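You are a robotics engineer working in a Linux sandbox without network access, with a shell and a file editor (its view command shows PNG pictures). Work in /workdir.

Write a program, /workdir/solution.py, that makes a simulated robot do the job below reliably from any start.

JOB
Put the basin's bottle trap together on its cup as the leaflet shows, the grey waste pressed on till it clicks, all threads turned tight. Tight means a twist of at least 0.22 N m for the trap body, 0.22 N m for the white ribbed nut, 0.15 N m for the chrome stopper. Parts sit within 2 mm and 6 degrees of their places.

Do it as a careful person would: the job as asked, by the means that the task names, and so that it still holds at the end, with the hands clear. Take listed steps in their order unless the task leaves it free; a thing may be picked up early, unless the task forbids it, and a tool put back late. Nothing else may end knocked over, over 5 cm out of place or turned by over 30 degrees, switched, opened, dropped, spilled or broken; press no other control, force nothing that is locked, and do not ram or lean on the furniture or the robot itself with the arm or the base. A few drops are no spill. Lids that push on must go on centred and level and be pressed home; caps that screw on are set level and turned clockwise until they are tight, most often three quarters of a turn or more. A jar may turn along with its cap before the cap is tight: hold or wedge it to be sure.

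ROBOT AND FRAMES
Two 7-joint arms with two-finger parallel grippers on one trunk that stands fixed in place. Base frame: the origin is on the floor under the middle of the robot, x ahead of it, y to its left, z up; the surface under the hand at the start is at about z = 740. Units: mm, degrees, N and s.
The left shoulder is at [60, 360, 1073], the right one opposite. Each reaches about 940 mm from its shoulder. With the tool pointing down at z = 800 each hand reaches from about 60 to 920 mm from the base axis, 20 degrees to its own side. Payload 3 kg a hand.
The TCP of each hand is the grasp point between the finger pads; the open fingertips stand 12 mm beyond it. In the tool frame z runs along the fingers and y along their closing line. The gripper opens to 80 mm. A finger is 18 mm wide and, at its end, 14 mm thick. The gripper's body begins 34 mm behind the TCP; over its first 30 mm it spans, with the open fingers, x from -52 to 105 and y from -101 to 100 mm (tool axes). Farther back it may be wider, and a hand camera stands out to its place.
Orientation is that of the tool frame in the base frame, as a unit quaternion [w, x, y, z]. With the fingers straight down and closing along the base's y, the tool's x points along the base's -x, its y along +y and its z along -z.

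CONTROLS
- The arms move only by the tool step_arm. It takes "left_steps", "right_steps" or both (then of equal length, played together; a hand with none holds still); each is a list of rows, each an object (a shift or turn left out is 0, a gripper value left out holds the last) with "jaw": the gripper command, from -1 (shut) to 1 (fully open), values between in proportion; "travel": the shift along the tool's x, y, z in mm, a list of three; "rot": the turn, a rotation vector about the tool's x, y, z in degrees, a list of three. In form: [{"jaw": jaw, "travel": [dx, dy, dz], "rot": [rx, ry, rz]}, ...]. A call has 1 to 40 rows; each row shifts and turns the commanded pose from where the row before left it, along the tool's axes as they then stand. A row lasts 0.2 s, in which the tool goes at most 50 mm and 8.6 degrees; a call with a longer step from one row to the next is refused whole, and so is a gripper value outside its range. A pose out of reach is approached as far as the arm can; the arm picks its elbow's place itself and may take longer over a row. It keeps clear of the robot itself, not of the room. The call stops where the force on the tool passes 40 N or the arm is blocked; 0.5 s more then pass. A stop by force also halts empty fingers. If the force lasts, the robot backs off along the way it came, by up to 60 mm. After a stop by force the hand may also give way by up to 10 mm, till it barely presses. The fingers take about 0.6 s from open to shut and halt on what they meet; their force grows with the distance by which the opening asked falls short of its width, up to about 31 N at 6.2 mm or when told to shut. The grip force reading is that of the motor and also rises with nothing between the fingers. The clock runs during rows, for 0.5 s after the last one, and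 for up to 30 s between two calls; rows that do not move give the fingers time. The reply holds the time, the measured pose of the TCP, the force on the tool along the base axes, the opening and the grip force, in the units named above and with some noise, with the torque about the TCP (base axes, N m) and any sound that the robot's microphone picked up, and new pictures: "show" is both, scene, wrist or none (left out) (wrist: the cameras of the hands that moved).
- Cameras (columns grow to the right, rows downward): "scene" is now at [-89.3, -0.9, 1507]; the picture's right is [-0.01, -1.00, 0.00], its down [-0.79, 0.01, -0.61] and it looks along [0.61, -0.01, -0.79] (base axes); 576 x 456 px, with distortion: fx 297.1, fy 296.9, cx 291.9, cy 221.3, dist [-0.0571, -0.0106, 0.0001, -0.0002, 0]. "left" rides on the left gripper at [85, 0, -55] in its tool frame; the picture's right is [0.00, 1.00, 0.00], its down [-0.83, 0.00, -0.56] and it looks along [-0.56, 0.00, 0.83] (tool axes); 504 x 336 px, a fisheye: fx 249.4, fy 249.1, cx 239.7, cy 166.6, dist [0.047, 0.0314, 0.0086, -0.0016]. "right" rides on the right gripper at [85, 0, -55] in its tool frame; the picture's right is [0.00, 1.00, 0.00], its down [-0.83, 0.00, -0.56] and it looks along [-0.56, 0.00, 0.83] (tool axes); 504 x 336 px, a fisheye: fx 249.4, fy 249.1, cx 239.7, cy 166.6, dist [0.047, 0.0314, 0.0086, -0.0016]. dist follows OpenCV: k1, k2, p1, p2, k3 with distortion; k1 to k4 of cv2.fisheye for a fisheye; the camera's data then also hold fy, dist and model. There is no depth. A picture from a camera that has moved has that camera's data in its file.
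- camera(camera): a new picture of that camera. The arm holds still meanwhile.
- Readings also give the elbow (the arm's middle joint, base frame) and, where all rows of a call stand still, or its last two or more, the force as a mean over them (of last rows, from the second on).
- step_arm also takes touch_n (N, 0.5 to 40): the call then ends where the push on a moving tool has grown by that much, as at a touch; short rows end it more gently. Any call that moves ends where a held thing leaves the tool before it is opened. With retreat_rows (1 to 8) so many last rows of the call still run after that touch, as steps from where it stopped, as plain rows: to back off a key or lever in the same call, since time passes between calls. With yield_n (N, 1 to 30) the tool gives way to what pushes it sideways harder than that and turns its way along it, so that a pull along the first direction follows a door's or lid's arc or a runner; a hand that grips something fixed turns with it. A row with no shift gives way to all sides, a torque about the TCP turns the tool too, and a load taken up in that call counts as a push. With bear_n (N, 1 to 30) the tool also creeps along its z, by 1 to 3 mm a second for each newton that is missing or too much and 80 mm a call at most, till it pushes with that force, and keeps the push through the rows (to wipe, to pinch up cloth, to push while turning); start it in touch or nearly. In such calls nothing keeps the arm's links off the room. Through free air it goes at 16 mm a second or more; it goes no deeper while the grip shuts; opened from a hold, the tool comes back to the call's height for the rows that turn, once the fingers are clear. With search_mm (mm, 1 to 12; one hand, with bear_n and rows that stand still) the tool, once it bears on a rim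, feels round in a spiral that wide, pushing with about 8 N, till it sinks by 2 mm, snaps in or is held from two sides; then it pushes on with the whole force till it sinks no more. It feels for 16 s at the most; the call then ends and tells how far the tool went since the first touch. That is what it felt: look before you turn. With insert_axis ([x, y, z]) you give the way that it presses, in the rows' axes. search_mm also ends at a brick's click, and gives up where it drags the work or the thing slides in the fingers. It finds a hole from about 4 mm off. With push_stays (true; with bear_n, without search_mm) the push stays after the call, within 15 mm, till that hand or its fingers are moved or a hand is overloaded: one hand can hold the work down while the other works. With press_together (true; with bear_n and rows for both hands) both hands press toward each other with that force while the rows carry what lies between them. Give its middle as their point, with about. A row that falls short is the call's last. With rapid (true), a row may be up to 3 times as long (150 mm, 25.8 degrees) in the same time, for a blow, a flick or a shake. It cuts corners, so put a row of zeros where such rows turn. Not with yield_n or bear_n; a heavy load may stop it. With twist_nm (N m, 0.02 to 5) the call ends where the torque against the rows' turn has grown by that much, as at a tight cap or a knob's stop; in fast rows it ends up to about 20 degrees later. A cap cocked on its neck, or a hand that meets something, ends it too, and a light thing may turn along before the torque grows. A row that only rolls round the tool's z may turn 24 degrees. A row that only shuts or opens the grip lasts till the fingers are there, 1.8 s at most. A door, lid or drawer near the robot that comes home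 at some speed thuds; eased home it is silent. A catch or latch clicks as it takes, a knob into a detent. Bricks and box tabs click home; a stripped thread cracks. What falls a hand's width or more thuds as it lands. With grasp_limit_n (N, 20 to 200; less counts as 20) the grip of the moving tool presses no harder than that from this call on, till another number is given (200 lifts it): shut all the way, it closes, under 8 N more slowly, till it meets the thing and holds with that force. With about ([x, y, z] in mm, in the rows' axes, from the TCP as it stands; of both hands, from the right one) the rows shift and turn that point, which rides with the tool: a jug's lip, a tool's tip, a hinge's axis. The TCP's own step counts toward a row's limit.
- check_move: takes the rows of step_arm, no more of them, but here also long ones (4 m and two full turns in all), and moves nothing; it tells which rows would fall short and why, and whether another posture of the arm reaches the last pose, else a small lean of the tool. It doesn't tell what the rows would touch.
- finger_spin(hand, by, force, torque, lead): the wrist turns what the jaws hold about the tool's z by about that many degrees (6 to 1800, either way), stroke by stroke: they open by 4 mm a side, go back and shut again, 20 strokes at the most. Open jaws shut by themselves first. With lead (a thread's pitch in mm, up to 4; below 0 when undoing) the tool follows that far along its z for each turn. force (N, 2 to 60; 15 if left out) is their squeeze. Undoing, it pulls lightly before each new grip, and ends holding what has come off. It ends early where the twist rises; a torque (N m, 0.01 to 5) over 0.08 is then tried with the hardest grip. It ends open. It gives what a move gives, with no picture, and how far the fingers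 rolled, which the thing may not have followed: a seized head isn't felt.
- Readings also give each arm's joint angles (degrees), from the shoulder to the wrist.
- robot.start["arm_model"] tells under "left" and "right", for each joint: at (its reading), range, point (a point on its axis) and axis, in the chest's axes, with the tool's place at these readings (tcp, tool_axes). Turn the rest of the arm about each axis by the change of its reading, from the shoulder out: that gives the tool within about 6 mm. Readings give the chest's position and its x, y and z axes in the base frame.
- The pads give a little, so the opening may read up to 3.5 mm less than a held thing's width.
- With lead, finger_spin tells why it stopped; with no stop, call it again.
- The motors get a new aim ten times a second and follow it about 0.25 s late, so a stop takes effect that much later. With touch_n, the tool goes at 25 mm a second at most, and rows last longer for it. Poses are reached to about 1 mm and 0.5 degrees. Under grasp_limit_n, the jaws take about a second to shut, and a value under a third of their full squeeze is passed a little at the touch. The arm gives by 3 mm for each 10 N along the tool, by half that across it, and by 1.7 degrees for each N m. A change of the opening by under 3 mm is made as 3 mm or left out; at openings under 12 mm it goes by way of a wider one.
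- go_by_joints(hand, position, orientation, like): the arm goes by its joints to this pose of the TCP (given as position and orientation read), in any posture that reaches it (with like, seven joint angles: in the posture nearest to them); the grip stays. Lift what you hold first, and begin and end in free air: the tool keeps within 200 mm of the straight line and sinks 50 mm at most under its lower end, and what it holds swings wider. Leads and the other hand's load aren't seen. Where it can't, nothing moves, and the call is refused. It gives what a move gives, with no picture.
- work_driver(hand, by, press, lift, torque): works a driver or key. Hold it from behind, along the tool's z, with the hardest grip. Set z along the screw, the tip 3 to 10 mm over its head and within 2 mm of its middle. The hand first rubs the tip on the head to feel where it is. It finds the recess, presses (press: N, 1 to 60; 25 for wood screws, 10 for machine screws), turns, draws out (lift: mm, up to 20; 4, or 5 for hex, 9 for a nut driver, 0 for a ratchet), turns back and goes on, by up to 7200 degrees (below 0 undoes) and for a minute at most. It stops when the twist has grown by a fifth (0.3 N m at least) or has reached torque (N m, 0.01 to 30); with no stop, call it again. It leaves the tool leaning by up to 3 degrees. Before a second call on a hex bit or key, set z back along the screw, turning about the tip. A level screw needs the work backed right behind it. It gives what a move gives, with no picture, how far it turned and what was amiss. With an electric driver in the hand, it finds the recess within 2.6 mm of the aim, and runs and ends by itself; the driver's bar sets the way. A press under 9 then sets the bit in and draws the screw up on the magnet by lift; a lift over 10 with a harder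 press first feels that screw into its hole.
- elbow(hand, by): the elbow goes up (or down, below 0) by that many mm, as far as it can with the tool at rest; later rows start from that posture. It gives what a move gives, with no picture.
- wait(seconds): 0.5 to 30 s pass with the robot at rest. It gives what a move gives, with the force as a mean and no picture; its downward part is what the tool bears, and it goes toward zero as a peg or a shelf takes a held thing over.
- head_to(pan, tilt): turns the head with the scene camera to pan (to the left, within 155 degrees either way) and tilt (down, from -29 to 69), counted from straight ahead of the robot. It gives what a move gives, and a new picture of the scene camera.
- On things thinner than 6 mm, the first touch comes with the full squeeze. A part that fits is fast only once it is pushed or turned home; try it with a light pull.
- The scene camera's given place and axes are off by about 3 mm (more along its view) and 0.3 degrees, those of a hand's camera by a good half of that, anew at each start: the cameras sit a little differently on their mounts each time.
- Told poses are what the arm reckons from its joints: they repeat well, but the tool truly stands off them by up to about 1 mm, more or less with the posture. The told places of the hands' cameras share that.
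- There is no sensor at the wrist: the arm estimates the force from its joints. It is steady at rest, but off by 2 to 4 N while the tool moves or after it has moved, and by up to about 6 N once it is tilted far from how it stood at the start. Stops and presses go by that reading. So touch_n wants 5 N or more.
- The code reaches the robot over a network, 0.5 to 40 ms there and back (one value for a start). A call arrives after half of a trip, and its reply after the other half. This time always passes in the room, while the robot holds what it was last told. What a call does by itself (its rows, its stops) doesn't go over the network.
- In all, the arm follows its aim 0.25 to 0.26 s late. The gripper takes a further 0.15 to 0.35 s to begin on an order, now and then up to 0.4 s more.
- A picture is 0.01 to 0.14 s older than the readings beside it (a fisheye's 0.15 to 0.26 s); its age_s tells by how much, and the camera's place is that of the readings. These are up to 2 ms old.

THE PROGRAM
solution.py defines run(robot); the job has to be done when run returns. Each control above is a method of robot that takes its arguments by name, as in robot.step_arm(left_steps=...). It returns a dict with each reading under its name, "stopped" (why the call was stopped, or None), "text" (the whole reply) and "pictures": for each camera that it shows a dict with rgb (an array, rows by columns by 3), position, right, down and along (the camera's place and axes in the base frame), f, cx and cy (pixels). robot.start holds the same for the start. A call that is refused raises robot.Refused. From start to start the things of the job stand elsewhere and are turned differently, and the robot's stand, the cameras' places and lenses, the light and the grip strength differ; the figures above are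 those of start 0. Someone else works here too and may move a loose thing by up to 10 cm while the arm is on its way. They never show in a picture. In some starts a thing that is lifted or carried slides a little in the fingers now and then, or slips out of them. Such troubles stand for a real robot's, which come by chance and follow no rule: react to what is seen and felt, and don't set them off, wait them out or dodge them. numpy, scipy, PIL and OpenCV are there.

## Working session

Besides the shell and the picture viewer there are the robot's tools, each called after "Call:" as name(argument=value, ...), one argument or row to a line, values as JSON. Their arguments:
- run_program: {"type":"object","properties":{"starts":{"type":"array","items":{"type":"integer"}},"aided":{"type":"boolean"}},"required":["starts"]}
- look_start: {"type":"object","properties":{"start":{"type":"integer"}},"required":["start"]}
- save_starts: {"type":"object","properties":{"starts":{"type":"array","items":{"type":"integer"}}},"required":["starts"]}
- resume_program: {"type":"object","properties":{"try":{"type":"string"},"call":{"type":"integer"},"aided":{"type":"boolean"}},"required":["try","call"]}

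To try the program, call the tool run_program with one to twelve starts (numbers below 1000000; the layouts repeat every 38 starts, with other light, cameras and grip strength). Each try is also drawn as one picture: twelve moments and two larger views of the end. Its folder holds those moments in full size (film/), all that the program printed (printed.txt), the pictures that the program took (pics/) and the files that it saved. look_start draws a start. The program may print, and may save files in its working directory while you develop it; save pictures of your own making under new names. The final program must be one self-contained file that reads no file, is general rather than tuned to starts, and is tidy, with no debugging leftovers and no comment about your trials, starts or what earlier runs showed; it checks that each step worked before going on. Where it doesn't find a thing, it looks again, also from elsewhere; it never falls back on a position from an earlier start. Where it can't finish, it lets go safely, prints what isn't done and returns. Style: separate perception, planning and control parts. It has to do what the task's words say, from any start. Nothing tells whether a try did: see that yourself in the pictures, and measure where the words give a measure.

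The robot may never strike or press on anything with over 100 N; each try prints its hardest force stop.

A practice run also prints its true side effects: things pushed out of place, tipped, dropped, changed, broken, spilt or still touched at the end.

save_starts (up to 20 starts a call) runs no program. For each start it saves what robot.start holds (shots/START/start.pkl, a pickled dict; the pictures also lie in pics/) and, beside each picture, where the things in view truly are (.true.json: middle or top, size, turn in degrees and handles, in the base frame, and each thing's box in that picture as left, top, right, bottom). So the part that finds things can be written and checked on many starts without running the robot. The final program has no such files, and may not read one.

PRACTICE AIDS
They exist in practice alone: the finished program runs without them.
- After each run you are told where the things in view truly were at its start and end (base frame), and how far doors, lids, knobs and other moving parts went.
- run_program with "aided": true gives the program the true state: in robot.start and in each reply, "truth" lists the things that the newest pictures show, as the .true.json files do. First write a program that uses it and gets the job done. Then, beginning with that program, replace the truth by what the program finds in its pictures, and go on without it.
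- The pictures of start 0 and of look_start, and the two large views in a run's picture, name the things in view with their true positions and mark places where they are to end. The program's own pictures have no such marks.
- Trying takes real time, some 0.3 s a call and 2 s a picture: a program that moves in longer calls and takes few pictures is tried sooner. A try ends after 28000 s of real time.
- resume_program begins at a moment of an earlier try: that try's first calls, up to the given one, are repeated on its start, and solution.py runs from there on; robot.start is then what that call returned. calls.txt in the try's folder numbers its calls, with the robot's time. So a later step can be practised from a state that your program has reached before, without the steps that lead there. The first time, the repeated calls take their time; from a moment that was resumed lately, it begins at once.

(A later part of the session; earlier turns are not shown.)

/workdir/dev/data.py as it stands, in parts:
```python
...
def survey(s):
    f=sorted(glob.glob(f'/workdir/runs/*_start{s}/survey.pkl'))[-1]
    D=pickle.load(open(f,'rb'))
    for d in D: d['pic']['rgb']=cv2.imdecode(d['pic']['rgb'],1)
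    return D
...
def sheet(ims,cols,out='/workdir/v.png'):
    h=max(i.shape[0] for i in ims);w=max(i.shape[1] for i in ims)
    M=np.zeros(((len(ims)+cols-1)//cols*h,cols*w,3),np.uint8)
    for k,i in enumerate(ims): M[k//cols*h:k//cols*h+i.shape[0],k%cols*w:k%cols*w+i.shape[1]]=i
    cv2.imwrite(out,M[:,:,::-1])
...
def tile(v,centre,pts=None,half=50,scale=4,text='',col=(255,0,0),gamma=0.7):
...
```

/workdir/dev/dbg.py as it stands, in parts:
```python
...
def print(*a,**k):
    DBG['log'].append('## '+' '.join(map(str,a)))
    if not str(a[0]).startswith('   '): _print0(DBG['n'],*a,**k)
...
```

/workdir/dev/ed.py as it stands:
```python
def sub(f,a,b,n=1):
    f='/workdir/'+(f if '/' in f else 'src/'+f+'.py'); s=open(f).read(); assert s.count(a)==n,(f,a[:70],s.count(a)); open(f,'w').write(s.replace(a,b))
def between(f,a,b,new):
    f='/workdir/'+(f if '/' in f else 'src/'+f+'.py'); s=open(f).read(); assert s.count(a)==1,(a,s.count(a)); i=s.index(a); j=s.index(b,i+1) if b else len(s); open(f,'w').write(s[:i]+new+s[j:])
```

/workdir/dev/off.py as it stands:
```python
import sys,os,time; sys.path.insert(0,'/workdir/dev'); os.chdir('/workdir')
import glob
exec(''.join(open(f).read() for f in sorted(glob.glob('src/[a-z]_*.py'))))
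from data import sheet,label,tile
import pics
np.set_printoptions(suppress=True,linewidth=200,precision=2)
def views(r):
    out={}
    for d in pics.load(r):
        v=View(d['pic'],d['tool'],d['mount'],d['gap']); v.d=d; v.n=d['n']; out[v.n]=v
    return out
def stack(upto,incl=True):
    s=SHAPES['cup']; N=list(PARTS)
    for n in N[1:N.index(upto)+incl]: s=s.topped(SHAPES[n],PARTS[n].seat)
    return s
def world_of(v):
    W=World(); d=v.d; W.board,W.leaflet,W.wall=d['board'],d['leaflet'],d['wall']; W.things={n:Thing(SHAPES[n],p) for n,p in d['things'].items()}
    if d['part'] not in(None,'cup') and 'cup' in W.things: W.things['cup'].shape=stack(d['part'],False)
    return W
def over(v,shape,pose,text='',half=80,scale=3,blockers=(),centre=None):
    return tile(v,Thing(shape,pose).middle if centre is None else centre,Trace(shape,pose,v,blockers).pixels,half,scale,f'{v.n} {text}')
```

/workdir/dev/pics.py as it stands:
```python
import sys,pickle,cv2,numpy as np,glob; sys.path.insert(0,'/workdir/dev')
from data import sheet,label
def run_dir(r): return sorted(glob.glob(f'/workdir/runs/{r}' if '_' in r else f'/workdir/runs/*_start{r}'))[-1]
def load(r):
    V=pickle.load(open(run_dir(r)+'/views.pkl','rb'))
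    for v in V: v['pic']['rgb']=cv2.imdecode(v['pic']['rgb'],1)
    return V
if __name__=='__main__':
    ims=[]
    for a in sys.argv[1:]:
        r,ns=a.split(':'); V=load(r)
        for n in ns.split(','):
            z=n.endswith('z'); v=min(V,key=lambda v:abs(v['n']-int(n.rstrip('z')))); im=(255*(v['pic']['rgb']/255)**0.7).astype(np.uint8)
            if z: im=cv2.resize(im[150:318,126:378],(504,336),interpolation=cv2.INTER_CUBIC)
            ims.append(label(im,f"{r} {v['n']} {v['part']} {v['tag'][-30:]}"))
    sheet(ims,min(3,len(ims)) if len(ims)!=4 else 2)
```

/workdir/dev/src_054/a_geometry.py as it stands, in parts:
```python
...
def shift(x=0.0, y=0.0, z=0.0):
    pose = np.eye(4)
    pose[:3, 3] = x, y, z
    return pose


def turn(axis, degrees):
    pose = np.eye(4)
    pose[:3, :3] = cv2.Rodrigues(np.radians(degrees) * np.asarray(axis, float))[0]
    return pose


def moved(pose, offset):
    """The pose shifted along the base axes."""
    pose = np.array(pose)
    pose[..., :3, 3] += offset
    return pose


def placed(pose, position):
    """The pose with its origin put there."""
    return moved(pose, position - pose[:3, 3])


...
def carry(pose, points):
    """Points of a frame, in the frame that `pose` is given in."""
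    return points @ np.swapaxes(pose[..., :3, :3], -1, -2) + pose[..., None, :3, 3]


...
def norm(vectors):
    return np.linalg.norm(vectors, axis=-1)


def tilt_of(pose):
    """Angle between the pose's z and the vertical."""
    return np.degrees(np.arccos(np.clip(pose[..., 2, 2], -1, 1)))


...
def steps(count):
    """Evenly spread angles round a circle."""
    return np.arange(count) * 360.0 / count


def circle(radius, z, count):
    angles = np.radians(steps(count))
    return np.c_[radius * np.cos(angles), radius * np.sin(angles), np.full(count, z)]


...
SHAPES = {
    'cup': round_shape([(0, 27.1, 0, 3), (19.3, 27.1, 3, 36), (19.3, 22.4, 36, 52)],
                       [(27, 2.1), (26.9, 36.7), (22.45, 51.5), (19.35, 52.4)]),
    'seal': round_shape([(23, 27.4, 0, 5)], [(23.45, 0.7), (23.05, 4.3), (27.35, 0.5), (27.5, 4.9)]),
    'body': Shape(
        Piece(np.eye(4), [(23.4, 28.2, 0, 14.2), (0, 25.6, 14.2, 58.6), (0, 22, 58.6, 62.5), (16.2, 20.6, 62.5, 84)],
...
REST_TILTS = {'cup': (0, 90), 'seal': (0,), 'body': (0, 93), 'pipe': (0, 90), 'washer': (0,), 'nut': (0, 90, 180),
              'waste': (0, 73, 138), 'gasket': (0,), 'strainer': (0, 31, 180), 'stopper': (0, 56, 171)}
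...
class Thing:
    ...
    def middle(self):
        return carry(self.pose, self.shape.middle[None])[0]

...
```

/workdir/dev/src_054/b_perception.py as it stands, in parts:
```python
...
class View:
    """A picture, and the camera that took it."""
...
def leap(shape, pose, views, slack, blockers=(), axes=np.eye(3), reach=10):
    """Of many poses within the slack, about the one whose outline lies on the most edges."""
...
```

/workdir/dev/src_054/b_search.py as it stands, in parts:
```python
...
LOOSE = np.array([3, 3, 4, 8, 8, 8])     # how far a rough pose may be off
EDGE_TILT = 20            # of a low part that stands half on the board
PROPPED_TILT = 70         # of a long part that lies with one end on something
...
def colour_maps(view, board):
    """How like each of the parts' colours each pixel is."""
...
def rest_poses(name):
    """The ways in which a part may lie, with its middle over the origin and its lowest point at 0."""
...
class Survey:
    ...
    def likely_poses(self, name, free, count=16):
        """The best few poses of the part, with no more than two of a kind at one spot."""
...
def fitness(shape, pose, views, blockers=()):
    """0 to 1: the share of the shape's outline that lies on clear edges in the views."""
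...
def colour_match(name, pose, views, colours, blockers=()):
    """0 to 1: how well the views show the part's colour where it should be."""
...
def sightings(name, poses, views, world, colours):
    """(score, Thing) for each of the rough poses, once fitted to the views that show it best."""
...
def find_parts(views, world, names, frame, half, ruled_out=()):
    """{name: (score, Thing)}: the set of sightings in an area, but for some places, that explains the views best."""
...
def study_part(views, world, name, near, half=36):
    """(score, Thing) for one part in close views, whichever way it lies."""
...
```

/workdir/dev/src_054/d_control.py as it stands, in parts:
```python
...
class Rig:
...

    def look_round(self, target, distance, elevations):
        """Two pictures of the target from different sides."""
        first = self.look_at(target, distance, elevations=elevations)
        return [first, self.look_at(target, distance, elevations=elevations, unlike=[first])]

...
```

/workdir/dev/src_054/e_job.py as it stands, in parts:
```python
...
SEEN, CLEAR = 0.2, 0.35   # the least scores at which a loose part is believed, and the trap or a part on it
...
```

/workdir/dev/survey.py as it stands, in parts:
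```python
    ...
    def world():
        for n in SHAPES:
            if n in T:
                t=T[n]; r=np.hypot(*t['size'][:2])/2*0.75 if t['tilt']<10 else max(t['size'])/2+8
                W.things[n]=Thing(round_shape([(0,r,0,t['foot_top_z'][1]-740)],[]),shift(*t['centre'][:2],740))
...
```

View /workdir/v.png

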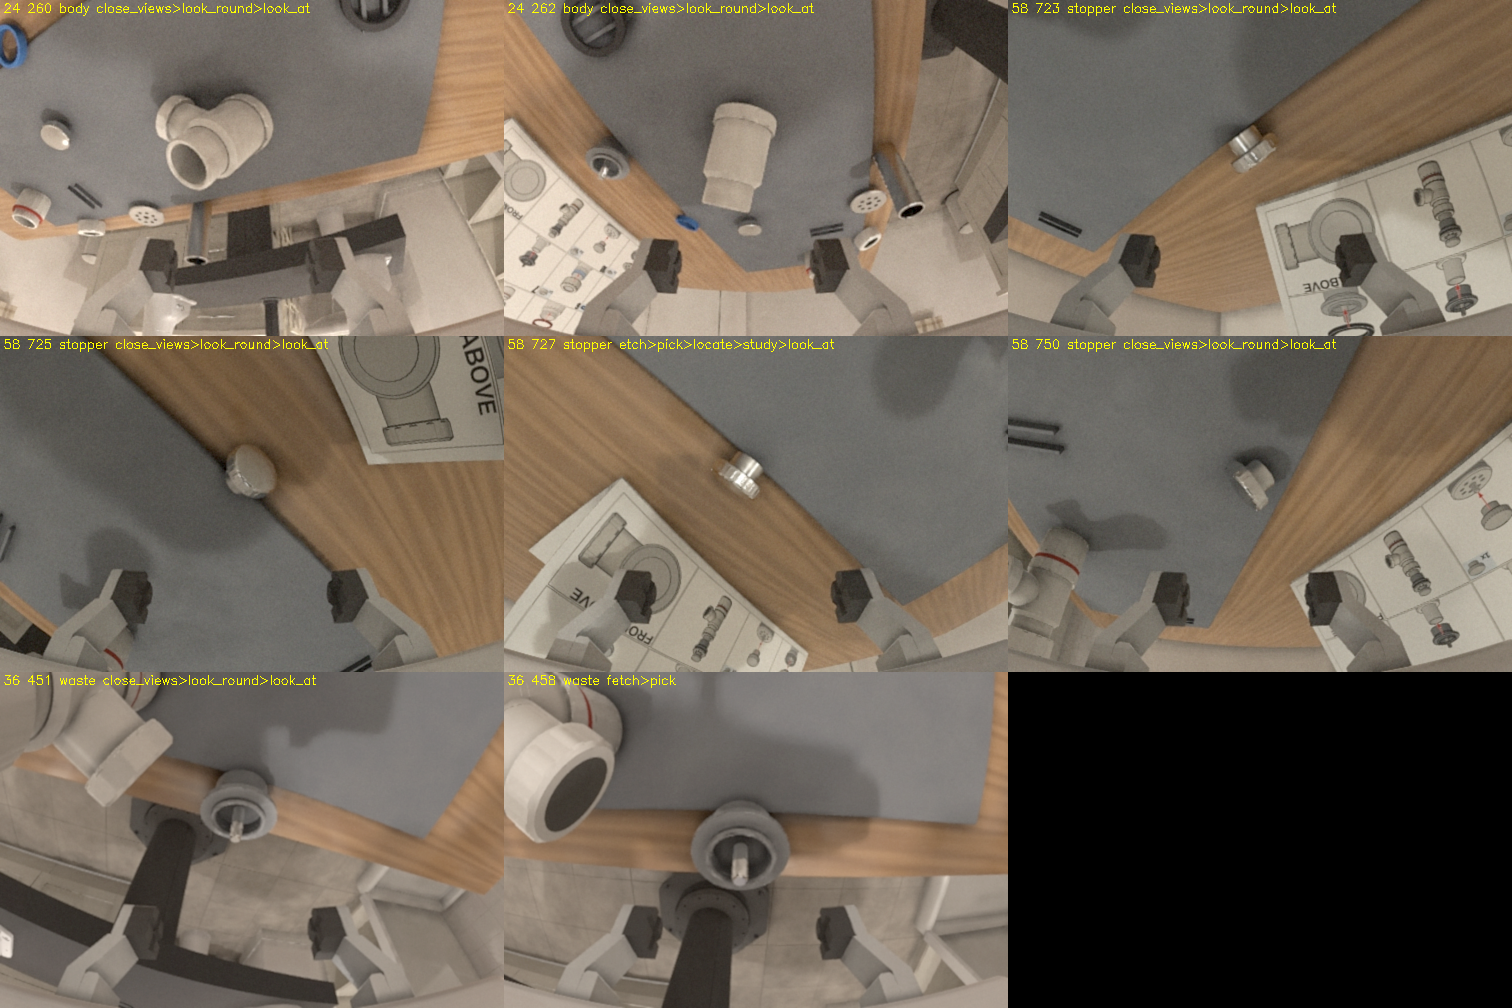

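```bash
cd /workdir && export OMP_NUM_THREADS=1 OPENBLAS_NUM_THREADS=1; cat dev/t_sto.py; cat dev/study.py; for r in 051 053 054; do python dev/study.py $r; done | cut -c1-600 | tail -40
```

```text
exec(open('/workdir/dev/off.py').read())
import pickle
def cases(pat,name):
    out=[]
    for r in sorted(glob.glob(f'runs/{pat}_*')):
        r=r[5:]; V=views(r); ns=sorted(V); n=0
        for l in open(f'runs/{r}/log.txt'):
            if not l.startswith('##'): n=int(l.split()[0])
            elif l.startswith('## study') and V[n].d['part']==name:
                i=ns.index(n); t=V[n].d['truth'][name]; nx=V[ns[i+1]] if i+1<len(ns) and V[ns[i+1]].d['tag'].endswith('pick') else None
                out.append((r,n,[V[ns[i-1]],V[n]],t,nx))
    return out
if __name__=='__main__':
  ims=[]; res=[]
  for r,n,vs,t,nx in cases('052','stopper'):
    W=world_of(vs[1]); near=W.things['stopper'].middle
    if t['tilt']<20 or norm(near[:2]-t['centre'][:2])>36: continue
    s,T=study_part(vs,W,'stopper',near); res.append(f"{t['tilt']:.0f}/{tilt_of(T.pose):.0f} s{s:.2f}")
    if len(ims)<12 and t['tilt']>100 and n%2: ims+=[over(v,T.shape,T.pose,res[-1],half=36,scale=4) for v in vs]
  print(' | '.join(res)); sheet(ims,4)
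import sys,re,glob
for pat in sys.argv[1:]:
  for f in sorted(glob.glob(f'/workdir/runs/{pat}*/log.txt')):
    L=open(f).read().split('\n'); out=[]
    for i,l in enumerate(L):
        if l.startswith('## study'):
            p=next(x for x in L[i::-1] if not x.startswith('##')); m=re.search(r'\|(\w+) \[(-?\d+), (-?\d+)\] z\[.*?\] t(\d+)',p); a=[float(x) for x in re.findall(r'-?\d+\.?\d*',l)]
            if m and a: out.append(f"{p.split()[0]}:{m[1][:3]} {m[4]}/{a[4]:.0f} s{a[0]} d{((a[1]-int(m[2]))**2+(a[2]-int(m[3]))**2)**.5:.0f}")
            else: out.append('none')
        elif 'DROPPED' in l: out.append('DROP'+l.split()[-1])
        elif l.startswith('## While'): out.append('!!'+('lies' if 'lies' in l else l[-40:-18]))
        elif 'plan_detour' in l: out.append('detour')
    print(f.split('/')[-2],' | '.join(out))
051_start1 25:cup 0/0 s0.63 d0 | 51:sea 0/0 s0.84 d1 | 141:bod 93/91 s0.55 d16 | 164:bod 0/0 s0.54 d16 | 271:pip 0/0 s0.43 d1 | 320:was 20/20 s0.77 d0 | 342:was 0/0 s0.81 d0 | 386:nut 13/13 s0.72 d1 | 502:was 15/15 s0.58 d1 | 524:was 0/0 s0.68 d0 | 568:gas 0/0 s0.56 d1 | 628:str 0/0 s0.63 d0 | 680:sto 0/0 s0.69 d1
051_start11 25:cup 0/0 s0.55 d0 | !! commanded pose is now | 41:cup 0/0 s0.62 d0 | 67:sea 0/0 s0.72 d0 | !! commanded pose is now | 85:sea 0/0 s0.69 d0 | 150:bod 93/93 s0.46 d14 | !! commanded pose is now | 175:bod 93/75 s0.05 d128 | 185:bod 93/93 s0.43 d15 | !! commanded pose is now | 199:bod 93/93 s0.45 d16 | 225:bod 0/0 s0.53 d15 | 357:pip 0/0 s0.37 d1 | !!the right hand cannot  | 381:pip 0/0 s0.31 d1 | 432:was 0/0 s0.68 d1 | !!sher: the blue washer  | 472:was 0/0 s0.76 d1 | 535:nut 15/14 s0.74 d0 | !!the right hand cannot  | 562:nut 0/0 s0.55 d1 | 674:was 19/18 s0.51 d1 | !!the right hand 
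051_start19 23:cup 0/0 s0.67 d0 | 49:sea 0/0 s0.76 d0 | 113:bod 90/90 s0.51 d15 | 138:bod 0/0 s0.52 d15 | !! commanded pose is now | 153:bod 109/101 s0.17 d33 | 163:bod 109/108 s0.45 d15 | 189:bod 93/93 s0.45 d16 | 213:bod 0/0 s0.51 d16 | 311:pip 0/0 s0.36 d0 | 350:was 30/30 s0.76 d0 | 393:nut 14/14 s0.69 d1 | 503:was 0/0 s0.59 d1 | 554:gas 0/0 s0.72 d1 | 601:str 0/0 s0.52 d0 | 647:sto 0/0 s0.67 d1
051_start23 26:cup 0/0 s0.62 d1 | 52:sea 0/0 s0.77 d1 | 114:bod 93/93 s0.46 d15 | 140:bod 0/0 s0.52 d15 | 256:pip 0/0 s0.36 d1 | 303:was 29/29 s0.69 d0 | !! there is no free way  | !! is no room to set the | !! is no room to set the | !! is no room to set the | !! is no room to set the | !! is no room to set the | !! is no room to set the | !! is no room to set the
051_start26 25:cup 0/0 s0.64 d1 | 51:sea 0/0 s0.82 d1 | 109:bod 104/103 s0.49 d15 | 132:bod 93/93 s0.55 d16 | !!d: it found no way the | 166:bod 0/0 s0.46 d15 | 275:pip 0/0 s0.33 d0 | 323:was 25/24 s0.72 d1 | 345:was 0/0 s0.77 d0 | 395:nut 17/17 s0.76 d1 | 509:was 139/138 s0.38 d1 | !!e is no room to set th | !!e is no room to set th | !!e is no room to set th | !!e is no room to set th | !!e is no room to set th | !!e is no room to set th | !!e is no room to set th | !!e is no room to set th
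051_start3 27:cup 0/0 s0.6 d0 | 53:sea 0/0 s0.74 d1 | 111:bod 93/93 s0.47 d15 | 134:bod 93/93 s0.51 d15 | 157:bod 0/0 s0.48 d15 | 270:pip 0/0 s0.38 d1 | 311:was 17/18 s0.72 d1 | 358:nut 0/0 s0.68 d0 | 457:was 0/0 s0.6 d0 | 498:gas 0/0 s0.69 d1 | 552:str 0/0 s0.41 d0 | 605:sto 0/0 s0.65 d0 | !!there is no free way f | !!there is no free way f | !!there is no free way f | !!there is no free way f | !!there is no free way f | !!there is no free way f | !!there is no free way f | !!there is no free way f | !!there is no free way f
051_start4 25:cup 0/0 s0.55 d0 | 51:sea 0/0 s0.71 d0 | !! commanded pose is now | 96:bod 93/93 s0.52 d15 | 121:bod 0/0 s0.46 d16 | 214:pip 0/0 s0.33 d1 | 270:was 0/0 s0.76 d1 | 331:nut 16/15 s0.64 d1 | !! commanded pose is now | 351:nut 0/0 s0.72 d1 | !!d: it found no way the | 495:was 0/0 s0.61 d0 | 547:gas 0/0 s0.6 d1 | 602:str 30/31 s0.46 d0 | 643:sto 0/0 s0.75 d0
051_start5 26:cup 0/0 s0.6 d1 | 52:sea 0/0 s0.78 d1 | !! commanded pose is now | 104:bod 93/94 s0.47 d14 | 128:bod 0/0 s0.49 d16 | 231:pip 0/0 s0.39 d1 | 274:was 20/20 s0.71 d1 | !!lies | 290:was 20/20 s0.73 d1 | 345:nut 0/0 s0.63 d0 | 451:was 0/0 s0.55 d0 | 494:gas 0/0 s0.66 d0 | 540:str 28/29 s0.53 d0 | 567:str 0/0 s0.46 d1 | 611:sto 0/1 s0.68 d1
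051_start6 26:cup 0/0 s0.57 d0 | 52:sea 0/0 s0.84 d1 | 116:bod 93/93 s0.44 d15 | 138:bod 93/93 s0.56 d15 | 161:bod 0/0 s0.58 d14 | 275:pip 0/0 s0.31 d1 | 323:was 17/18 s0.73 d0 | 345:was 0/0 s0.75 d0 | 398:nut 0/0 s0.67 d1 | 509:was 0/0 s0.67 d1 | 567:gas 0/0 s0.56 d0 | 618:str 0/0 s0.46 d0 | 671:sto 0/0 s0.62 d0
051_start7 26:cup 0/0 s0.56 d0 | 52:sea 0/0 s0.76 d0 | 106:bod 90/89 s0.47 d15 | 129:bod 0/0 s0.47 d16 | 240:pip 0/0 s0.37 d1 | 285:was 0/0 s0.77 d1 | 337:nut 20/19 s0.65 d1 | 444:was 0/0 s0.57 d0 | 495:gas 0/0 s0.71 d1 | 549:str 3/3 s0.44 d0 | 600:sto 0/0 s0.72 d1
051_start8 25:cup 0/0 s0.56 d0 | 51:sea 0/0 s0.75 d0 | 119:bod 93/92 s0.46 d15 | 142:bod 0/0 s0.42 d15 | 241:pip 0/0 s0.28 d1 | 292:was 0/1 s0.67 d0 | !!sher: the blue washer  | 337:was 0/0 s0.69 d1 | !! commanded pose is now | 355:was 0/0 s0.69 d1 | 405:nut 18/18 s0.68 d0 | 516:was 0/0 s0.58 d1 | 560:gas 0/0 s0.64 d0 | 610:str 0/0 s0.47 d0 | 662:sto 0/0 s0.61 d0
051_start9 25:cup 0/0 s0.64 d1 | 51:sea 0/0 s0.82 d0 | 105:bod 93/94 s0.49 d16 | 129:bod 0/0 s0.51 d15 | 231:pip 0/0 s0.37 d0 | !! commanded pose is now | 250:pip 0/0 s0.33 d1 | 309:was 21/21 s0.73 d1 | !! commanded pose is now | 334:was 0/0 s0.78 d1 | 356:was 0/0 s0.79 d1 | 409:nut 0/0 s0.73 d1 | 511:was 0/0 s0.65 d1 | !! commanded pose is now | 528:was 73/73 s0.45 d0 | !! commanded pose is now | 548:was 140/73 s0.25 d11 | 569:was 140/138 s0.5 d1 | 591:was 73/73 s0.45 d1 | 614:was 0/0 s0.59 d0 | 658:gas 0/0 s0.69 d0 | 704:str 22/22 s0.43 d0 | !! commanded pose is now | 726:str 0/0 s0.5 d0 | !
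053_start13 26:cup 0/0 s0.49 d0 | !! commanded pose is now | 48:cup 0/0 s0.62 d1 | 74:sea 0/0 s0.72 d1 | 136:bod 93/93 s0.51 d15 | 160:bod 0/0 s0.51 d15 | 266:pip 0/0 s0.34 d0 | 268:pip 0/1 s0.33 d0 | 290:pip 0/0 s0.28 d1 | 292:pip 0/0 s0.28 d1 | 343:was 0/0 s0.77 d1 | !!lies | 352:was 0/0 s0.06 d63 | 361:was 0/0 s0.76 d1 | !!something on the way t | 371:was 0/0 s0.8 d1 | !!something on the way t | 381:was 0/0 s0.78 d1 | !! commanded pose is now | 396:was 0/0 s0.77 d1 | 448:nut 0/0 s0.6 d1 | 547:was 0/0 s0.59 d0 | !! commanded pose is now | 573:was 140/138 s0.22 d10 | 576:was 140/138 s0.43 d1 
053_start14 25:cup 0/0 s0.59 d1 | 51:sea 0/0 s0.7 d1 | 109:bod 94/93 s0.49 d15 | 132:bod 0/0 s0.48 d16 | 240:pip 0/0 s0.34 d2 | 245:pip 0/0 s0.32 d1 | 290:was 0/0 s0.7 d1 | 338:nut 0/0 s0.71 d1 | 438:was 0/0 s0.64 d1 | 485:gas 0/0 s0.63 d0 | 538:str 0/0 s0.52 d1 | 594:sto 0/0 s0.63 d1
053_start15 25:cup 0/0 s0.63 d1 | 51:sea 0/0 s0.81 d1 | !! commanded pose is now | 69:sea 0/0 s0.72 d1 | 123:bod 82/80 s0.51 d15 | !! commanded pose is now | 145:bod 89/89 s0.48 d16 | 170:bod 0/0 s0.55 d15 | 283:pip 0/0 s0.37 d0 | 285:pip 0/0 s0.37 d0 | 338:was 0/0 s0.73 d0 | 388:nut 15/15 s0.67 d0 | 501:was 0/0 s0.67 d1 | 548:gas 0/0 s0.62 d1 | 597:str 4/4 s0.47 d1 | 639:sto 0/0 s0.72 d0
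053_start21 26:cup 0/0 s0.59 d2 | 52:sea 0/0 s0.77 d1 | 110:bod 93/93 s0.46 d14 | 133:bod 93/93 s0.48 d17 | !! commanded pose is now | 152:bod 93/93 s0.34 d18 | 154:bod 93/93 s0.49 d15 | 179:bod 0/0 s0.57 d15 | 278:pip 0/0 s0.41 d1 | 280:pip 0/0 s0.38 d0 | !! commanded pose is now | 298:pip 0/0 s0.33 d1 | 300:pip 0/0 s0.33 d1 | 341:was 0/0 s0.81 d1 | 385:nut 17/18 s0.65 d1 | 495:was 0/0 s0.57 d0 | 550:gas 0/0 s0.7 d1 | 602:str 0/0 s0.54 d0 | !! commanded pose is now | 621:str 0/0 s0.47 d1 | 670:sto 0/0 s0.7 d1 | !! commanded pose is now | 691:sto 56/56 s0.24 d2 | 693:sto 56/56 s0.27 d2 | 716:s
053_start23 26:cup 0/0 s0.62 d1 | 52:sea 0/0 s0.78 d1 | 118:bod 93/93 s0.43 d15 | 123:bod 93/93 s0.48 d15 | !! commanded pose is now | 148:bod 93/93 s0.08 d96 | 156:bod 93/93 s0.48 d16 | !! commanded pose is now | 174:bod 90/75 s0.06 d93 | 182:bod 90/89 s0.46 d15 | 205:bod 0/0 s0.52 d15 | 307:pip 0/0 s0.33 d1 | 313:pip 0/0 s0.31 d1 | !! commanded pose is now | 330:pip 0/0 s0.34 d1 | 332:pip 0/0 s0.32 d1 | 375:was 29/30 s0.7 d0 | 422:nut 0/0 s0.72 d0 | 532:was 140/138 s0.42 d1 | 534:was 140/138 s0.44 d1 | 557:was 139/138 s0.44 d1 | 559:was 139/138 s0.48 d1 | 580:was 73/73 s0.56 d1 | 602:was 0/0
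053_start24 26:cup 0/0 s0.55 d0 | 54:sea 0/0 s0.76 d0 | 134:bod 86/86 s0.47 d15 | 159:bod 0/0 s0.53 d15 | 264:pip 0/0 s0.35 d0 | 266:pip 0/0 s0.36 d0 | 309:was 20/20 s0.74 d0 | 331:was 0/0 s0.69 d1 | 356:was 0/0 s0.73 d1 | 384:was 0/0 s0.74 d1 | 406:was 0/0 s0.72 d0 | 450:nut 19/20 s0.66 d1 | 479:nut 0/0 s0.66 d1 | 603:was 0/0 s0.59 d1 | 625:was 0/0 s0.61 d0 | 649:was 0/0 s0.48 d1 | 676:was 0/0 s0.59 d1 | 698:was 0/0 s0.61 d0 | !! commanded pose is now | 712:was 140/73 s0.15 d34 | 721:was 140/138 s0.54 d1 | 792:gas 0/0 s0.69 d0 | 814:gas 0/0 s0.77 d0 | 835:gas 0/0 s0.76 d0 | 856:gas 0/0 s0.77 
053_start25 25:cup 0/0 s0.59 d1 | 51:sea 0/0 s0.57 d1 | !! commanded pose is now | 80:sea 180/0 s0.07 d50 | 90:sea 180/0 s0.8 d0 | 161:bod 93/93 s0.43 d16 | 163:bod 93/92 s0.41 d16 | 187:bod 0/0 s0.51 d15 | 285:pip 0/0 s0.32 d1 | 287:pip 0/0 s0.31 d1 | 330:was 26/26 s0.71 d1 | !! commanded pose is now | 353:was 0/0 s0.76 d0 | 399:nut 18/18 s0.71 d1 | 516:was 0/0 s0.61 d1 | 561:gas 0/0 s0.51 d0 | 613:str 0/0 s0.48 d0 | 663:sto 0/3 s0.6 d1 | !! commanded pose is now | 682:sto 56/56 s0.26 d1 | 684:sto 56/55 s0.31 d1 | 714:sto 0/0 s0.69 d1
053_start26 25:cup 0/0 s0.63 d1 | 51:sea 0/0 s0.81 d1 | 109:bod 104/103 s0.53 d15 | 132:bod 93/93 s0.55 d16 | 155:bod 0/0 s0.56 d16 | 264:pip 0/0 s0.37 d1 | 266:pip 0/0 s0.37 d1 | 309:was 25/25 s0.73 d1 | 331:was 0/0 s0.79 d0 | 384:nut 17/17 s0.76 d0 | 495:was 139/138 s0.37 d1 | 497:was 139/138 s0.34 d1 | 558:gas 0/0 s0.6 d0 | 613:str 0/0 s0.46 d0 | 655:sto 0/0 s0.61 d1
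053_start27 26:cup 0/0 s0.54 d1 | 52:sea 0/0 s0.85 d1 | 118:bod 90/88 s0.48 d17 | !! commanded pose is now | 135:bod 93/0 s0.08 d213 | 143:bod 93/93 s0.49 d14 | 167:bod 0/0 s0.5 d16 | 266:pip 0/0 s0.42 d1 | 268:pip 0/0 s0.37 d1 | 325:was 0/0 s0.74 d0 | 384:nut 18/18 s0.69 d0 | 406:nut 0/0 s0.76 d1 | 517:was 15/15 s0.63 d0 | 575:gas 0/0 s0.62 d0 | 623:str 0/0 s0.45 d0 | 668:sto 0/0 s0.74 d0 | !! commanded pose is now | 686:sto 56/56 s0.46 d1 | 708:sto 0/0 s0.66 d1
053_start28 26:cup 0/0 s0.56 d1 | 52:sea 0/0 s0.71 d0 | 112:bod 88/86 s0.52 d15 | 138:bod 0/0 s0.47 d15 | 259:pip 0/0 s0.36 d1 | 263:pip 0/0 s0.36 d1 | 306:was 0/0 s0.77 d1 | !! commanded pose is now | 333:was 180/0 s0.76 d1 | 355:was 180/0 s0.76 d0 | !! commanded pose is now | 369:was 180/0 s0.75 d1 | 414:nut 0/0 s0.69 d1 | 532:was 0/0 s0.52 d1 | 582:gas 0/0 s0.59 d1 | 633:str 31/31 s0.47 d1 | !! commanded pose is now | 651:str 180/31 s0.11 d43 | 673:str 180/180 s0.46 d1 | !!rs shut to 30 mm on th | 690:str 180/0 s0.65 d7 | !!lies | 704:str 180/180 s0.44 d1 | 706:str 180/180 s0.43 d1 | !!rs s
053_start29 26:cup 0/0 s0.58 d0 | 52:sea 0/0 s0.82 d0 | 112:bod 93/93 s0.43 d17 | 114:bod 93/94 s0.38 d15 | 137:bod 0/0 s0.47 d15 | 237:pip 0/0 s0.37 d0 | 239:pip 0/0 s0.33 d0 | 284:was 18/18 s0.79 d0 | 334:nut 0/0 s0.68 d1 | 463:was 0/0 s0.54 d0 | 504:gas 0/0 s0.67 d1 | 556:str 0/0 s0.51 d1 | 604:sto 0/3 s0.68 d0
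053_start3 26:cup 0/0 s0.59 d0 | 52:sea 0/0 s0.75 d1 | 118:bod 93/93 s0.46 d15 | 141:bod 93/93 s0.54 d15 | 164:bod 0/0 s0.48 d16 | 260:pip 0/0 s0.38 d1 | 262:pip 0/0 s0.38 d1 | 314:was 17/17 s0.68 d1 | 367:nut 0/0 s0.71 d0 | 474:was 0/0 s0.61 d0 | 526:gas 0/0 s0.66 d0 | 583:str 0/0 s0.41 d0 | 589:str 0/0 s0.44 d0 | 629:sto 0/0 s0.62 d1
054_start24 26:cup 0/0 s0.56 d0 | !!lies | 40:cup 0/90 s0.1 d53 | 48:cup 0/0 s0.64 d1 | 80:sea 0/0 s0.78 d1 | 160:bod 86/84 s0.54 d16 | 186:bod 0/0 s0.54 d16 | !! commanded pose is now | 204:bod 93/0 s0.14 d26 | 212:bod 93/93 s0.43 d15 | 214:bod 93/93 s0.47 d15 | !! commanded pose is now | 235:bod 93/93 s0.34 d16 | 241:bod 93/93 s0.44 d15 | !! commanded pose is now | 262:bod 33/0 s0.16 d2 | 270:bod 33/93 s0.15 d14 | 307:bod 33/93 s0.17 d17 | !!dy: the trap body is n | 353:bod 33/0 s0.17 d2 | !!dy: the trap body is n | 399:bod 33/93 s0.12 d488 | !!dy: the trap body is n | 444:bod 33/93 s0.11 d2
054_start28 26:cup 0/0 s0.57 d1 | 52:sea 0/0 s0.68 d0 | 106:bod 88/86 s0.52 d15 | !! commanded pose is now | 130:bod 93/93 s0.19 d20 | 143:bod 93/93 s0.47 d15 | 165:bod 0/0 s0.45 d15 | 272:pip 0/0 s0.37 d0 | 274:pip 0/0 s0.38 d1 | 315:was 0/0 s0.77 d1 | 359:nut 0/0 s0.7 d1 | !! commanded pose is now | 375:nut 0/0 s0.67 d1 | 483:was 0/0 s0.56 d0 | 526:gas 0/0 s0.57 d0 | 576:str 31/31 s0.45 d1 | 623:sto 0/0 s0.54 d1 | 645:sto 0/0 s0.68 d0
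054_start30 26:cup 0/0 s0.59 d0 | !! commanded pose is now | 43:cup 0/0 s0.55 d0 | 69:sea 0/0 s0.7 d1 | 136:bod 93/93 s0.51 d15 | !! commanded pose is now | 163:bod 93/93 s0.49 d14 | !! commanded pose is now | 184:bod 93/93 s0.14 d27 | 198:bod 93/93 s0.49 d15 | 223:bod 93/93 s0.47 d14 | 246:bod 0/0 s0.55 d15 | 351:pip 0/0 s0.31 d0 | 353:pip 0/0 s0.33 d0 | 402:was 0/0 s0.69 d0 | 446:nut 0/0 s0.61 d0 | 559:was 0/0 s0.57 d0 | 606:gas 0/0 s0.53 d0 | 658:str 0/0 s0.47 d0 | 714:sto 0/0 s0.64 d0
054_start33 25:cup 0/0 s0.6 d1 | 51:sea 0/0 s0.76 d0 | 117:bod 93/93 s0.46 d15 | 139:bod 93/93 s0.54 d16 | 161:bod 0/0 s0.49 d15 | 266:pip 0/0 s0.31 d2 | 268:pip 0/0 s0.3 d2 | 321:was 0/0 s0.76 d1 | 361:nut 0/0 s0.62 d2 | 473:was 0/0 s0.57 d1 | 524:gas 0/0 s0.66 d2 | 568:str 0/0 s0.47 d1 | 610:sto 56/56 s0.37 d1 | 616:sto 56/56 s0.36 d1 | 638:sto 0/0 s0.63 d0
054_start34 25:cup 0/0 s0.63 d1 | 51:sea 0/0 s0.81 d1 | 113:bod 93/93 s0.46 d16 | 139:bod 0/0 s0.49 d15 | 235:pip 0/0 s0.28 d1 | 237:pip 0/0 s0.29 d1 | !! commanded pose is now | 252:pip 0/0 s0.37 d1 | 254:pip 0/0 s0.36 d1 | !! commanded pose is now | 267:pip 0/0 s0.38 d1 | 272:pip 0/0 s0.33 d1 | !! commanded pose is now | 287:pip 0/0 s0.34 d0 | 289:pip 0/0 s0.35 d0 | 341:was 17/17 s0.71 d0 | 391:nut 13/13 s0.65 d1 | 511:was 0/0 s0.6 d1 | 557:gas 0/0 s0.63 d1 | 607:str 0/0 s0.44 d0 | 611:str 0/0 s0.46 d0 | 661:sto 0/0 s0.65 d1
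054_start36 26:cup 0/0 s0.61 d1 | 52:sea 0/0 s0.79 d1 | 116:bod 93/93 s0.49 d15 | 138:bod 0/0 s0.52 d15 | 243:pip 0/0 s0.35 d1 | 245:pip 0/0 s0.35 d1 | 300:was 0/0 s0.74 d0 | 341:nut 0/0 s0.68 d0 | 454:was 18/18 s0.54 d1 | !! commanded pose is now | 472:was 140/81 s0.11 d465 | 482:was 140/144 s0.17 d420 | 523:was 140/79 s0.15 d339 | !!e: the grey waste is n | 561:was 140/139 s0.13 d582 | !!e: the grey waste is n | 607:was 140/138 s0.15 d801 | !!e: the grey waste is n | 653:was 140/138 s0.1 d734 | !!e: the grey waste is n | 694:was 140/73 s0.14 d827 | !!e: the grey waste is n | detour | 748:was
054_start37 23:cup 0/0 s0.63 d0 | 49:sea 0/0 s0.79 d0 | 115:bod 93/93 s0.47 d14 | 142:bod 0/0 s0.55 d15 | 241:pip 0/0 s0.34 d0 | 243:pip 0/0 s0.35 d0 | 286:was 0/0 s0.72 d0 | 329:nut 13/13 s0.7 d1 | 449:was 19/18 s0.57 d0 | 500:gas 0/0 s0.62 d1 | 554:str 29/30 s0.52 d0 | 577:str 0/0 s0.47 d0 | 633:sto 0/0 s0.68 d0
054_start48 24:cup 0/0 s0.59 d1 | 50:sea 0/0 s0.75 d1 | 106:bod 104/103 s0.51 d16 | 131:bod 93/93 s0.46 d16 | 157:bod 0/0 s0.49 d15 | 252:pip 0/0 s0.35 d1 | 254:pip 0/0 s0.35 d1 | 302:was 0/0 s0.75 d1 | 356:nut 0/0 s0.67 d0 | 464:was 0/0 s0.57 d0 | 509:gas 0/0 s0.54 d1 | 570:str 27/27 s0.43 d1 | 572:str 27/26 s0.47 d1 | 619:sto 0/4 s0.69 d1
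054_start50 25:cup 0/0 s0.59 d1 | !! commanded pose is now | 42:cup 0/0 s0.46 d1 | 68:sea 0/0 s0.77 d1 | 129:bod 90/89 s0.44 d15 | 131:bod 90/91 s0.43 d14 | !! commanded pose is now | 145:bod 79/77 s0.42 d15 | 147:bod 79/78 s0.45 d15 | !! commanded pose is now | 160:bod 93/93 s0.5 d14 | 183:bod 0/0 s0.53 d14 | 281:pip 0/1 s0.33 d1 | 283:pip 0/1 s0.31 d1 | 324:was 0/1 s0.74 d0 | 373:nut 0/0 s0.51 d1 | 495:was 0/0 s0.62 d1 | 551:gas 0/0 s0.61 d1 | 598:str 0/0 s0.5 d1 | 646:sto 0/0 s0.67 d1 | !! commanded pose is now | 667:sto 0/0 s0.64 d1
054_start55 25:cup 0/0 s0.56 d1 | 51:sea 0/0 s0.81 d0 | 119:bod 93/93 s0.46 d14 | 141:bod 93/93 s0.51 d15 | 164:bod 0/0 s0.49 d15 | 267:pip 0/0 s0.29 d2 | 269:pip 0/0 s0.25 d2 | 318:was 20/21 s0.72 d0 | 340:was 0/0 s0.57 d1 | 379:nut 22/22 s0.69 d1 | 488:was 0/0 s0.49 d1 | 541:gas 0/0 s0.52 d1 | 591:str 0/0 s0.49 d2 | 638:sto 0/0 s0.6 d1
054_start56 25:cup 0/0 s0.58 d1 | 51:sea 0/0 s0.75 d1 | 107:bod 93/93 s0.47 d14 | 131:bod 0/0 s0.5 d15 | 243:pip 0/0 s0.34 d0 | 245:pip 0/0 s0.36 d0 | 302:was 0/0 s0.81 d1 | 350:nut 0/0 s0.77 d1 | 461:was 0/0 s0.67 d0 | 512:gas 0/0 s0.73 d0 | 568:str 0/0 s0.5 d1 | 622:sto 0/0 s0.64 d1
054_start58 25:cup 0/0 s0.53 d1 | 51:sea 0/0 s0.77 d1 | 117:bod 93/93 s0.46 d16 | 140:bod 0/0 s0.54 d15 | 244:pip 0/0 s0.38 d0 | 246:pip 0/0 s0.37 d0 | 291:was 0/0 s0.76 d0 | 344:nut 20/19 s0.65 d0 | 460:was 0/0 s0.51 d1 | 502:gas 0/0 s0.55 d1 | 554:str 0/0 s0.58 d0 | 634:sto 59/56 s0.2 d175 | 636:sto 59/56 s0.16 d171 | !!he chrome stopper is n | none | !!he chrome stopper is n | 725:sto 59/60 s0.34 d1 | 727:sto 59/60 s0.27 d1 | 750:sto 56/56 s0.26 d0 | 752:sto 56/56 s0.23 d0 | 774:sto 0/0 s0.57 d1
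```

```bash
cd /workdir && export OMP_NUM_THREADS=1 OPENBLAS_NUM_THREADS=1; cat > /tmp/t3.py <<'P'
exec(open('/workdir/dev/off.py').read())
ims=[]
for r,n,name,half,sc in (('054_start55',269,'pipe',72,2),('054_start58',752,'stopper',36,4),('053_start21',693,'stopper',36,4)):
    V=views(r); ns=sorted(V); i=ns.index(n); vs=[V[k] for k in ns[i-2:i+1]]; W=world_of(vs[-1]); t=vs[-1].d['truth'][name]
    s,T=study_part(vs,W,name,np.array(t['centre'],float))
    for v in vs:
        ims.append(over(v,T.shape,T.pose,f'{s:.2f} f{fitness(T.shape,T.pose,[v]):.2f} c{colour_match(name,T.pose,[v],{v:colour_maps(v,W.board)}):.2f}',half=half,scale=sc))
    ims.append(tile(vs[0],T.middle,np.zeros((0,2)),half,sc,''));ims.append(tile(vs[2],T.middle,np.zeros((0,2)),half,sc,''))
sheet(ims,5)
P
python /tmp/t3.py
```

```text
(no output)
```

View /workdir/v.png

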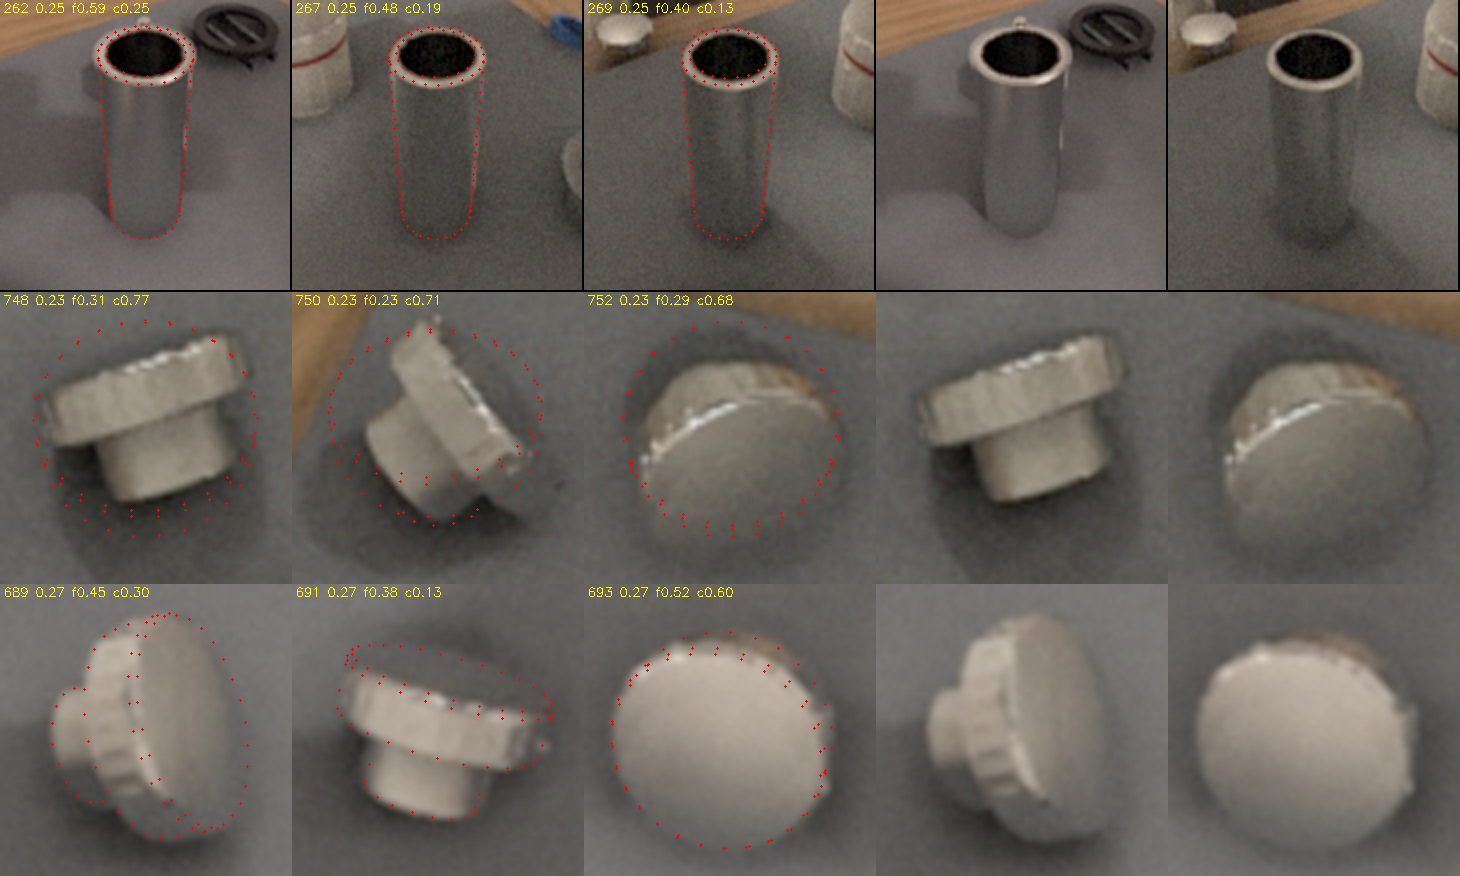

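```bash
cd /workdir && export OMP_NUM_THREADS=1 OPENBLAS_NUM_THREADS=1; PYTHONPATH=dev python - <<'P'
from ed import sub, between
between('b_search','def rest_poses(','class Survey','''def grounded(name, ways):
    """Poses of a part by (heading, tilt, roll), with its middle over the origin and its lowest point at 0."""
    shape = SHAPES[name]
    poses = [turn(Z, heading) @ turn(Y, tilt) @ turn(Z, roll) @ shift(*-shape.middle) for heading, tilt, roll in ways]
    return [moved(pose, -carry(pose, shape.hull)[:, 2].min() * Z) for pose in poses]


def usual_poses(name):
    """The ways in which a part mostly lies."""
    shape, ways = SHAPES[name], []
    for tilt in REST_TILTS[name] + (EDGE_TILT if shape.height < 60 else PROPPED_TILT,):
        lying = tilt % 180 > 0
        headings = steps(max(int(shape.reach * 0.6), 18) if lying or name == 'body' else 1)
        ways += itertools.product(headings, [tilt], (-90, 90) if name == 'body' and lying else (0,))
    return grounded(name, ways)


def all_poses(name):
    """Poses of a part that are spread evenly over all the ways it can be turned."""
    return grounded(name, [(heading, tilt, roll) for tilt in range(0, 181, 18)
                           for heading in steps(1 + int(19 * np.sin(np.radians(tilt))))
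                           for roll in steps(15 if name == 'body' else 1)])


''')
sub('b_search','''    def likely_poses(self, name, free, count=16):
        """The best few poses of the part, with no more than two of a kind at one spot."""''','''    def likely_poses(self, name, rests, free, count=16):
        """The best few placings of the part in any of the `rests`, with no more than two of a kind at one spot."""''')
sub('b_search','        for rest in rest_poses(name):\n','        for rest in rests:\n')
sub('b_search','def find_parts(views, world, names, frame, half, ruled_out=()):','def find_parts(views, world, names, frame, half, ruled_out=(), poses_of=usual_poses):')
sub('b_search','''        options = [(score, thing) for score, thing
                   in sightings(name, survey.likely_poses(name, free), views, world, survey.colours)
''','''        poses = survey.likely_poses(name, poses_of(name), free)
        options = [(score, thing) for score, thing in sightings(name, poses, views, world, survey.colours)
''')
between('b_search','def study_part(',None,'''def study_part(views, world, name, near, half=36):
    """(score, Thing) for one part in close views, whichever way it lies."""
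    shape, options = SHAPES[name], [(0.0, None)]
    colours = {view: colour_maps(view, world.board) for view in views}
    for poses_of in (usual_poses, all_poses) if views else ():
        if found := find_parts(views, world, [name], placed(world.board, near), (half, half), (), poses_of).get(name):
            poses = [moved(rest, found[1].middle - Thing(shape, rest).middle) for rest in usual_poses(name)]
            poses += [moved(found[1].pose, offset) for offset in circle(10, 0, 8)]
            poses = [leap(shape, pose, views, LOOSE) for pose in poses]
            poses.sort(key=lambda pose: -fitness(shape, pose, views))
            options += [found] + sightings(name, poses[:6], views, world, colours)
        if any(score > SURE for score, _ in options):
            break
    return max(options, key=lambda option: option[0])
''')
sub('b_search','''    return np.concatenate(matches).mean()
''','''    return min(np.concatenate(matches).mean() / (0.35 if name in MIRRORS else 1), 1)
''')
sub('b_search',''''gasket': 'black'}
''',''''gasket': 'black'}
MIRRORS = ('pipe', 'stopper')     # much of their chrome shows the colour of what they stand on
''')
sub('e_job','''SEEN, CLEAR = 0.2, 0.35   # the least scores at which a loose part is believed, and the trap or a part on it
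SURE = 0.45               # the score under which a loose part gets a third look
''','')
sub('b_search','''DIRECTIONS = 8
''','''SEEN, CLEAR = 0.2, 0.35   # the least scores at which a loose part is believed, and the trap or a part on it
SURE = 0.45               # the score under which a loose part is studied further
DIRECTIONS = 8
''')
sub('e_job','ATTEMPTS = 8','ATTEMPTS = 12')
P
grep -n rest_poses src/*.py
cat > dev/t_study.py <<'P'
"""Regression of study_part on recorded views: python dev/t_study.py RUNPAT part [maxscore]"""
exec(open('/workdir/dev/off.py').read())
import re
pat,name=sys.argv[1:3]; top=float(sys.argv[3]) if len(sys.argv)>3 else 1
good=[];bad=[];far=[];T0=time.process_time()
for r in sorted(glob.glob(f'runs/{pat}_*')):
    r=r[5:]; V=None; n=0; run=[]
    for l in open(f'runs/{r}/log.txt'):
        if not l.startswith('##'):
            w=l.split(); n=int(w[0]); part=w[2]; tag=w[3]
        elif l.startswith('## study') and part==name and 'None' not in l and float(l.split()[2])<top:
            V=V or {d['n']:d for d in pics.load(r)}; ns=sorted(V); i=ns.index(max(k for k in ns if k<=n))
            vs=[]
            for k in ns[i-(1 if 'look_round' in tag else 2):i+1]:
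                d=V[k]; v=View(d['pic'],d['tool'],d['mount'],d['gap']); v.d=d; vs.append(v)
            W=world_of(vs[-1]); t=vs[-1].d['truth'][name]; near=W.things[name].middle
            s,T=study_part(vs,W,name,near); off=norm(near[:2]-t['centre'][:2])
            tt=t['tilt']; 
            if T is None: far.append(0); continue
            e=abs(tilt_of(T.pose)-tt)
            if name in('pipe','seal','washer','gasket'): e=min(e,abs(180-tilt_of(T.pose)-tt))
            ok=e<7 and norm(T.middle[:2]-t['centre'][:2])<(20 if name=='body' else 5)
            if ok: good.append(s)
            elif s<SEEN and off>30: far.append(s)
            else: bad.append(f"{r[1:3]}/{r[9:]}:{n} v{len(vs)} {tt:.0f}/{tilt_of(T.pose):.0f} s{s:.2f} off{off:.0f}")
print(name,'good',len(good),np.sort(good)[:10],'far',len(far),np.sort(far)[-4:],'BAD',bad,'%.1fs each'%((time.process_time()-T0)/max(1,len(good)+len(far)+len(bad))))
P
(python dev/t_study.py "05[1-4]" stopper 0.5; python dev/t_study.py "05[234]" pipe 0.33 ) > /tmp/a.txt 2>&1 & python dev/t_study.py "05[1-4]" body 0.42 > /tmp/b.txt 2>&1; wait; cat /tmp/a.txt /tmp/b.txt
```

```text
stopper good 32 [0.3  0.34 0.37 0.42 0.44 0.46 0.48 0.5  0.5  0.51] far 1 [0.07] BAD ['52/0:93 v2 180/171 s0.48 off0', '52/12:136 v2 171/56 s0.27 off61', '52/12:145 v2 171/56 s0.46 off3', '52/12:208 v2 144/56 s0.42 off63', '54/58:634 v2 59/56 s0.26 off184', '54/58:636 v3 59/56 s0.22 off184', '54/58:750 v2 56/56 s0.33 off5'] 1.7s each
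pipe good 15 [0.36 0.4  0.4  0.41 0.42 0.44 0.44 0.44 0.45 0.45] far 0 [] BAD [] 2.7s each
Traceback (most recent call last):
  File "/workdir/dev/t_study.py", line 17, in <module>
    s,T=study_part(vs,W,name,near); off=norm(near[:2]-t['centre'][:2])
        ~~~~~~~~~~^^^^^^^^^^^^^^^^
  File "<string>", line 903, in study_part
  File "<string>", line 888, in find_parts
  File "<string>", line 799, in likely_poses
  File "<string>", line 785, in match
  File "<string>", line 776, in gather
IndexError: list index out of range
```

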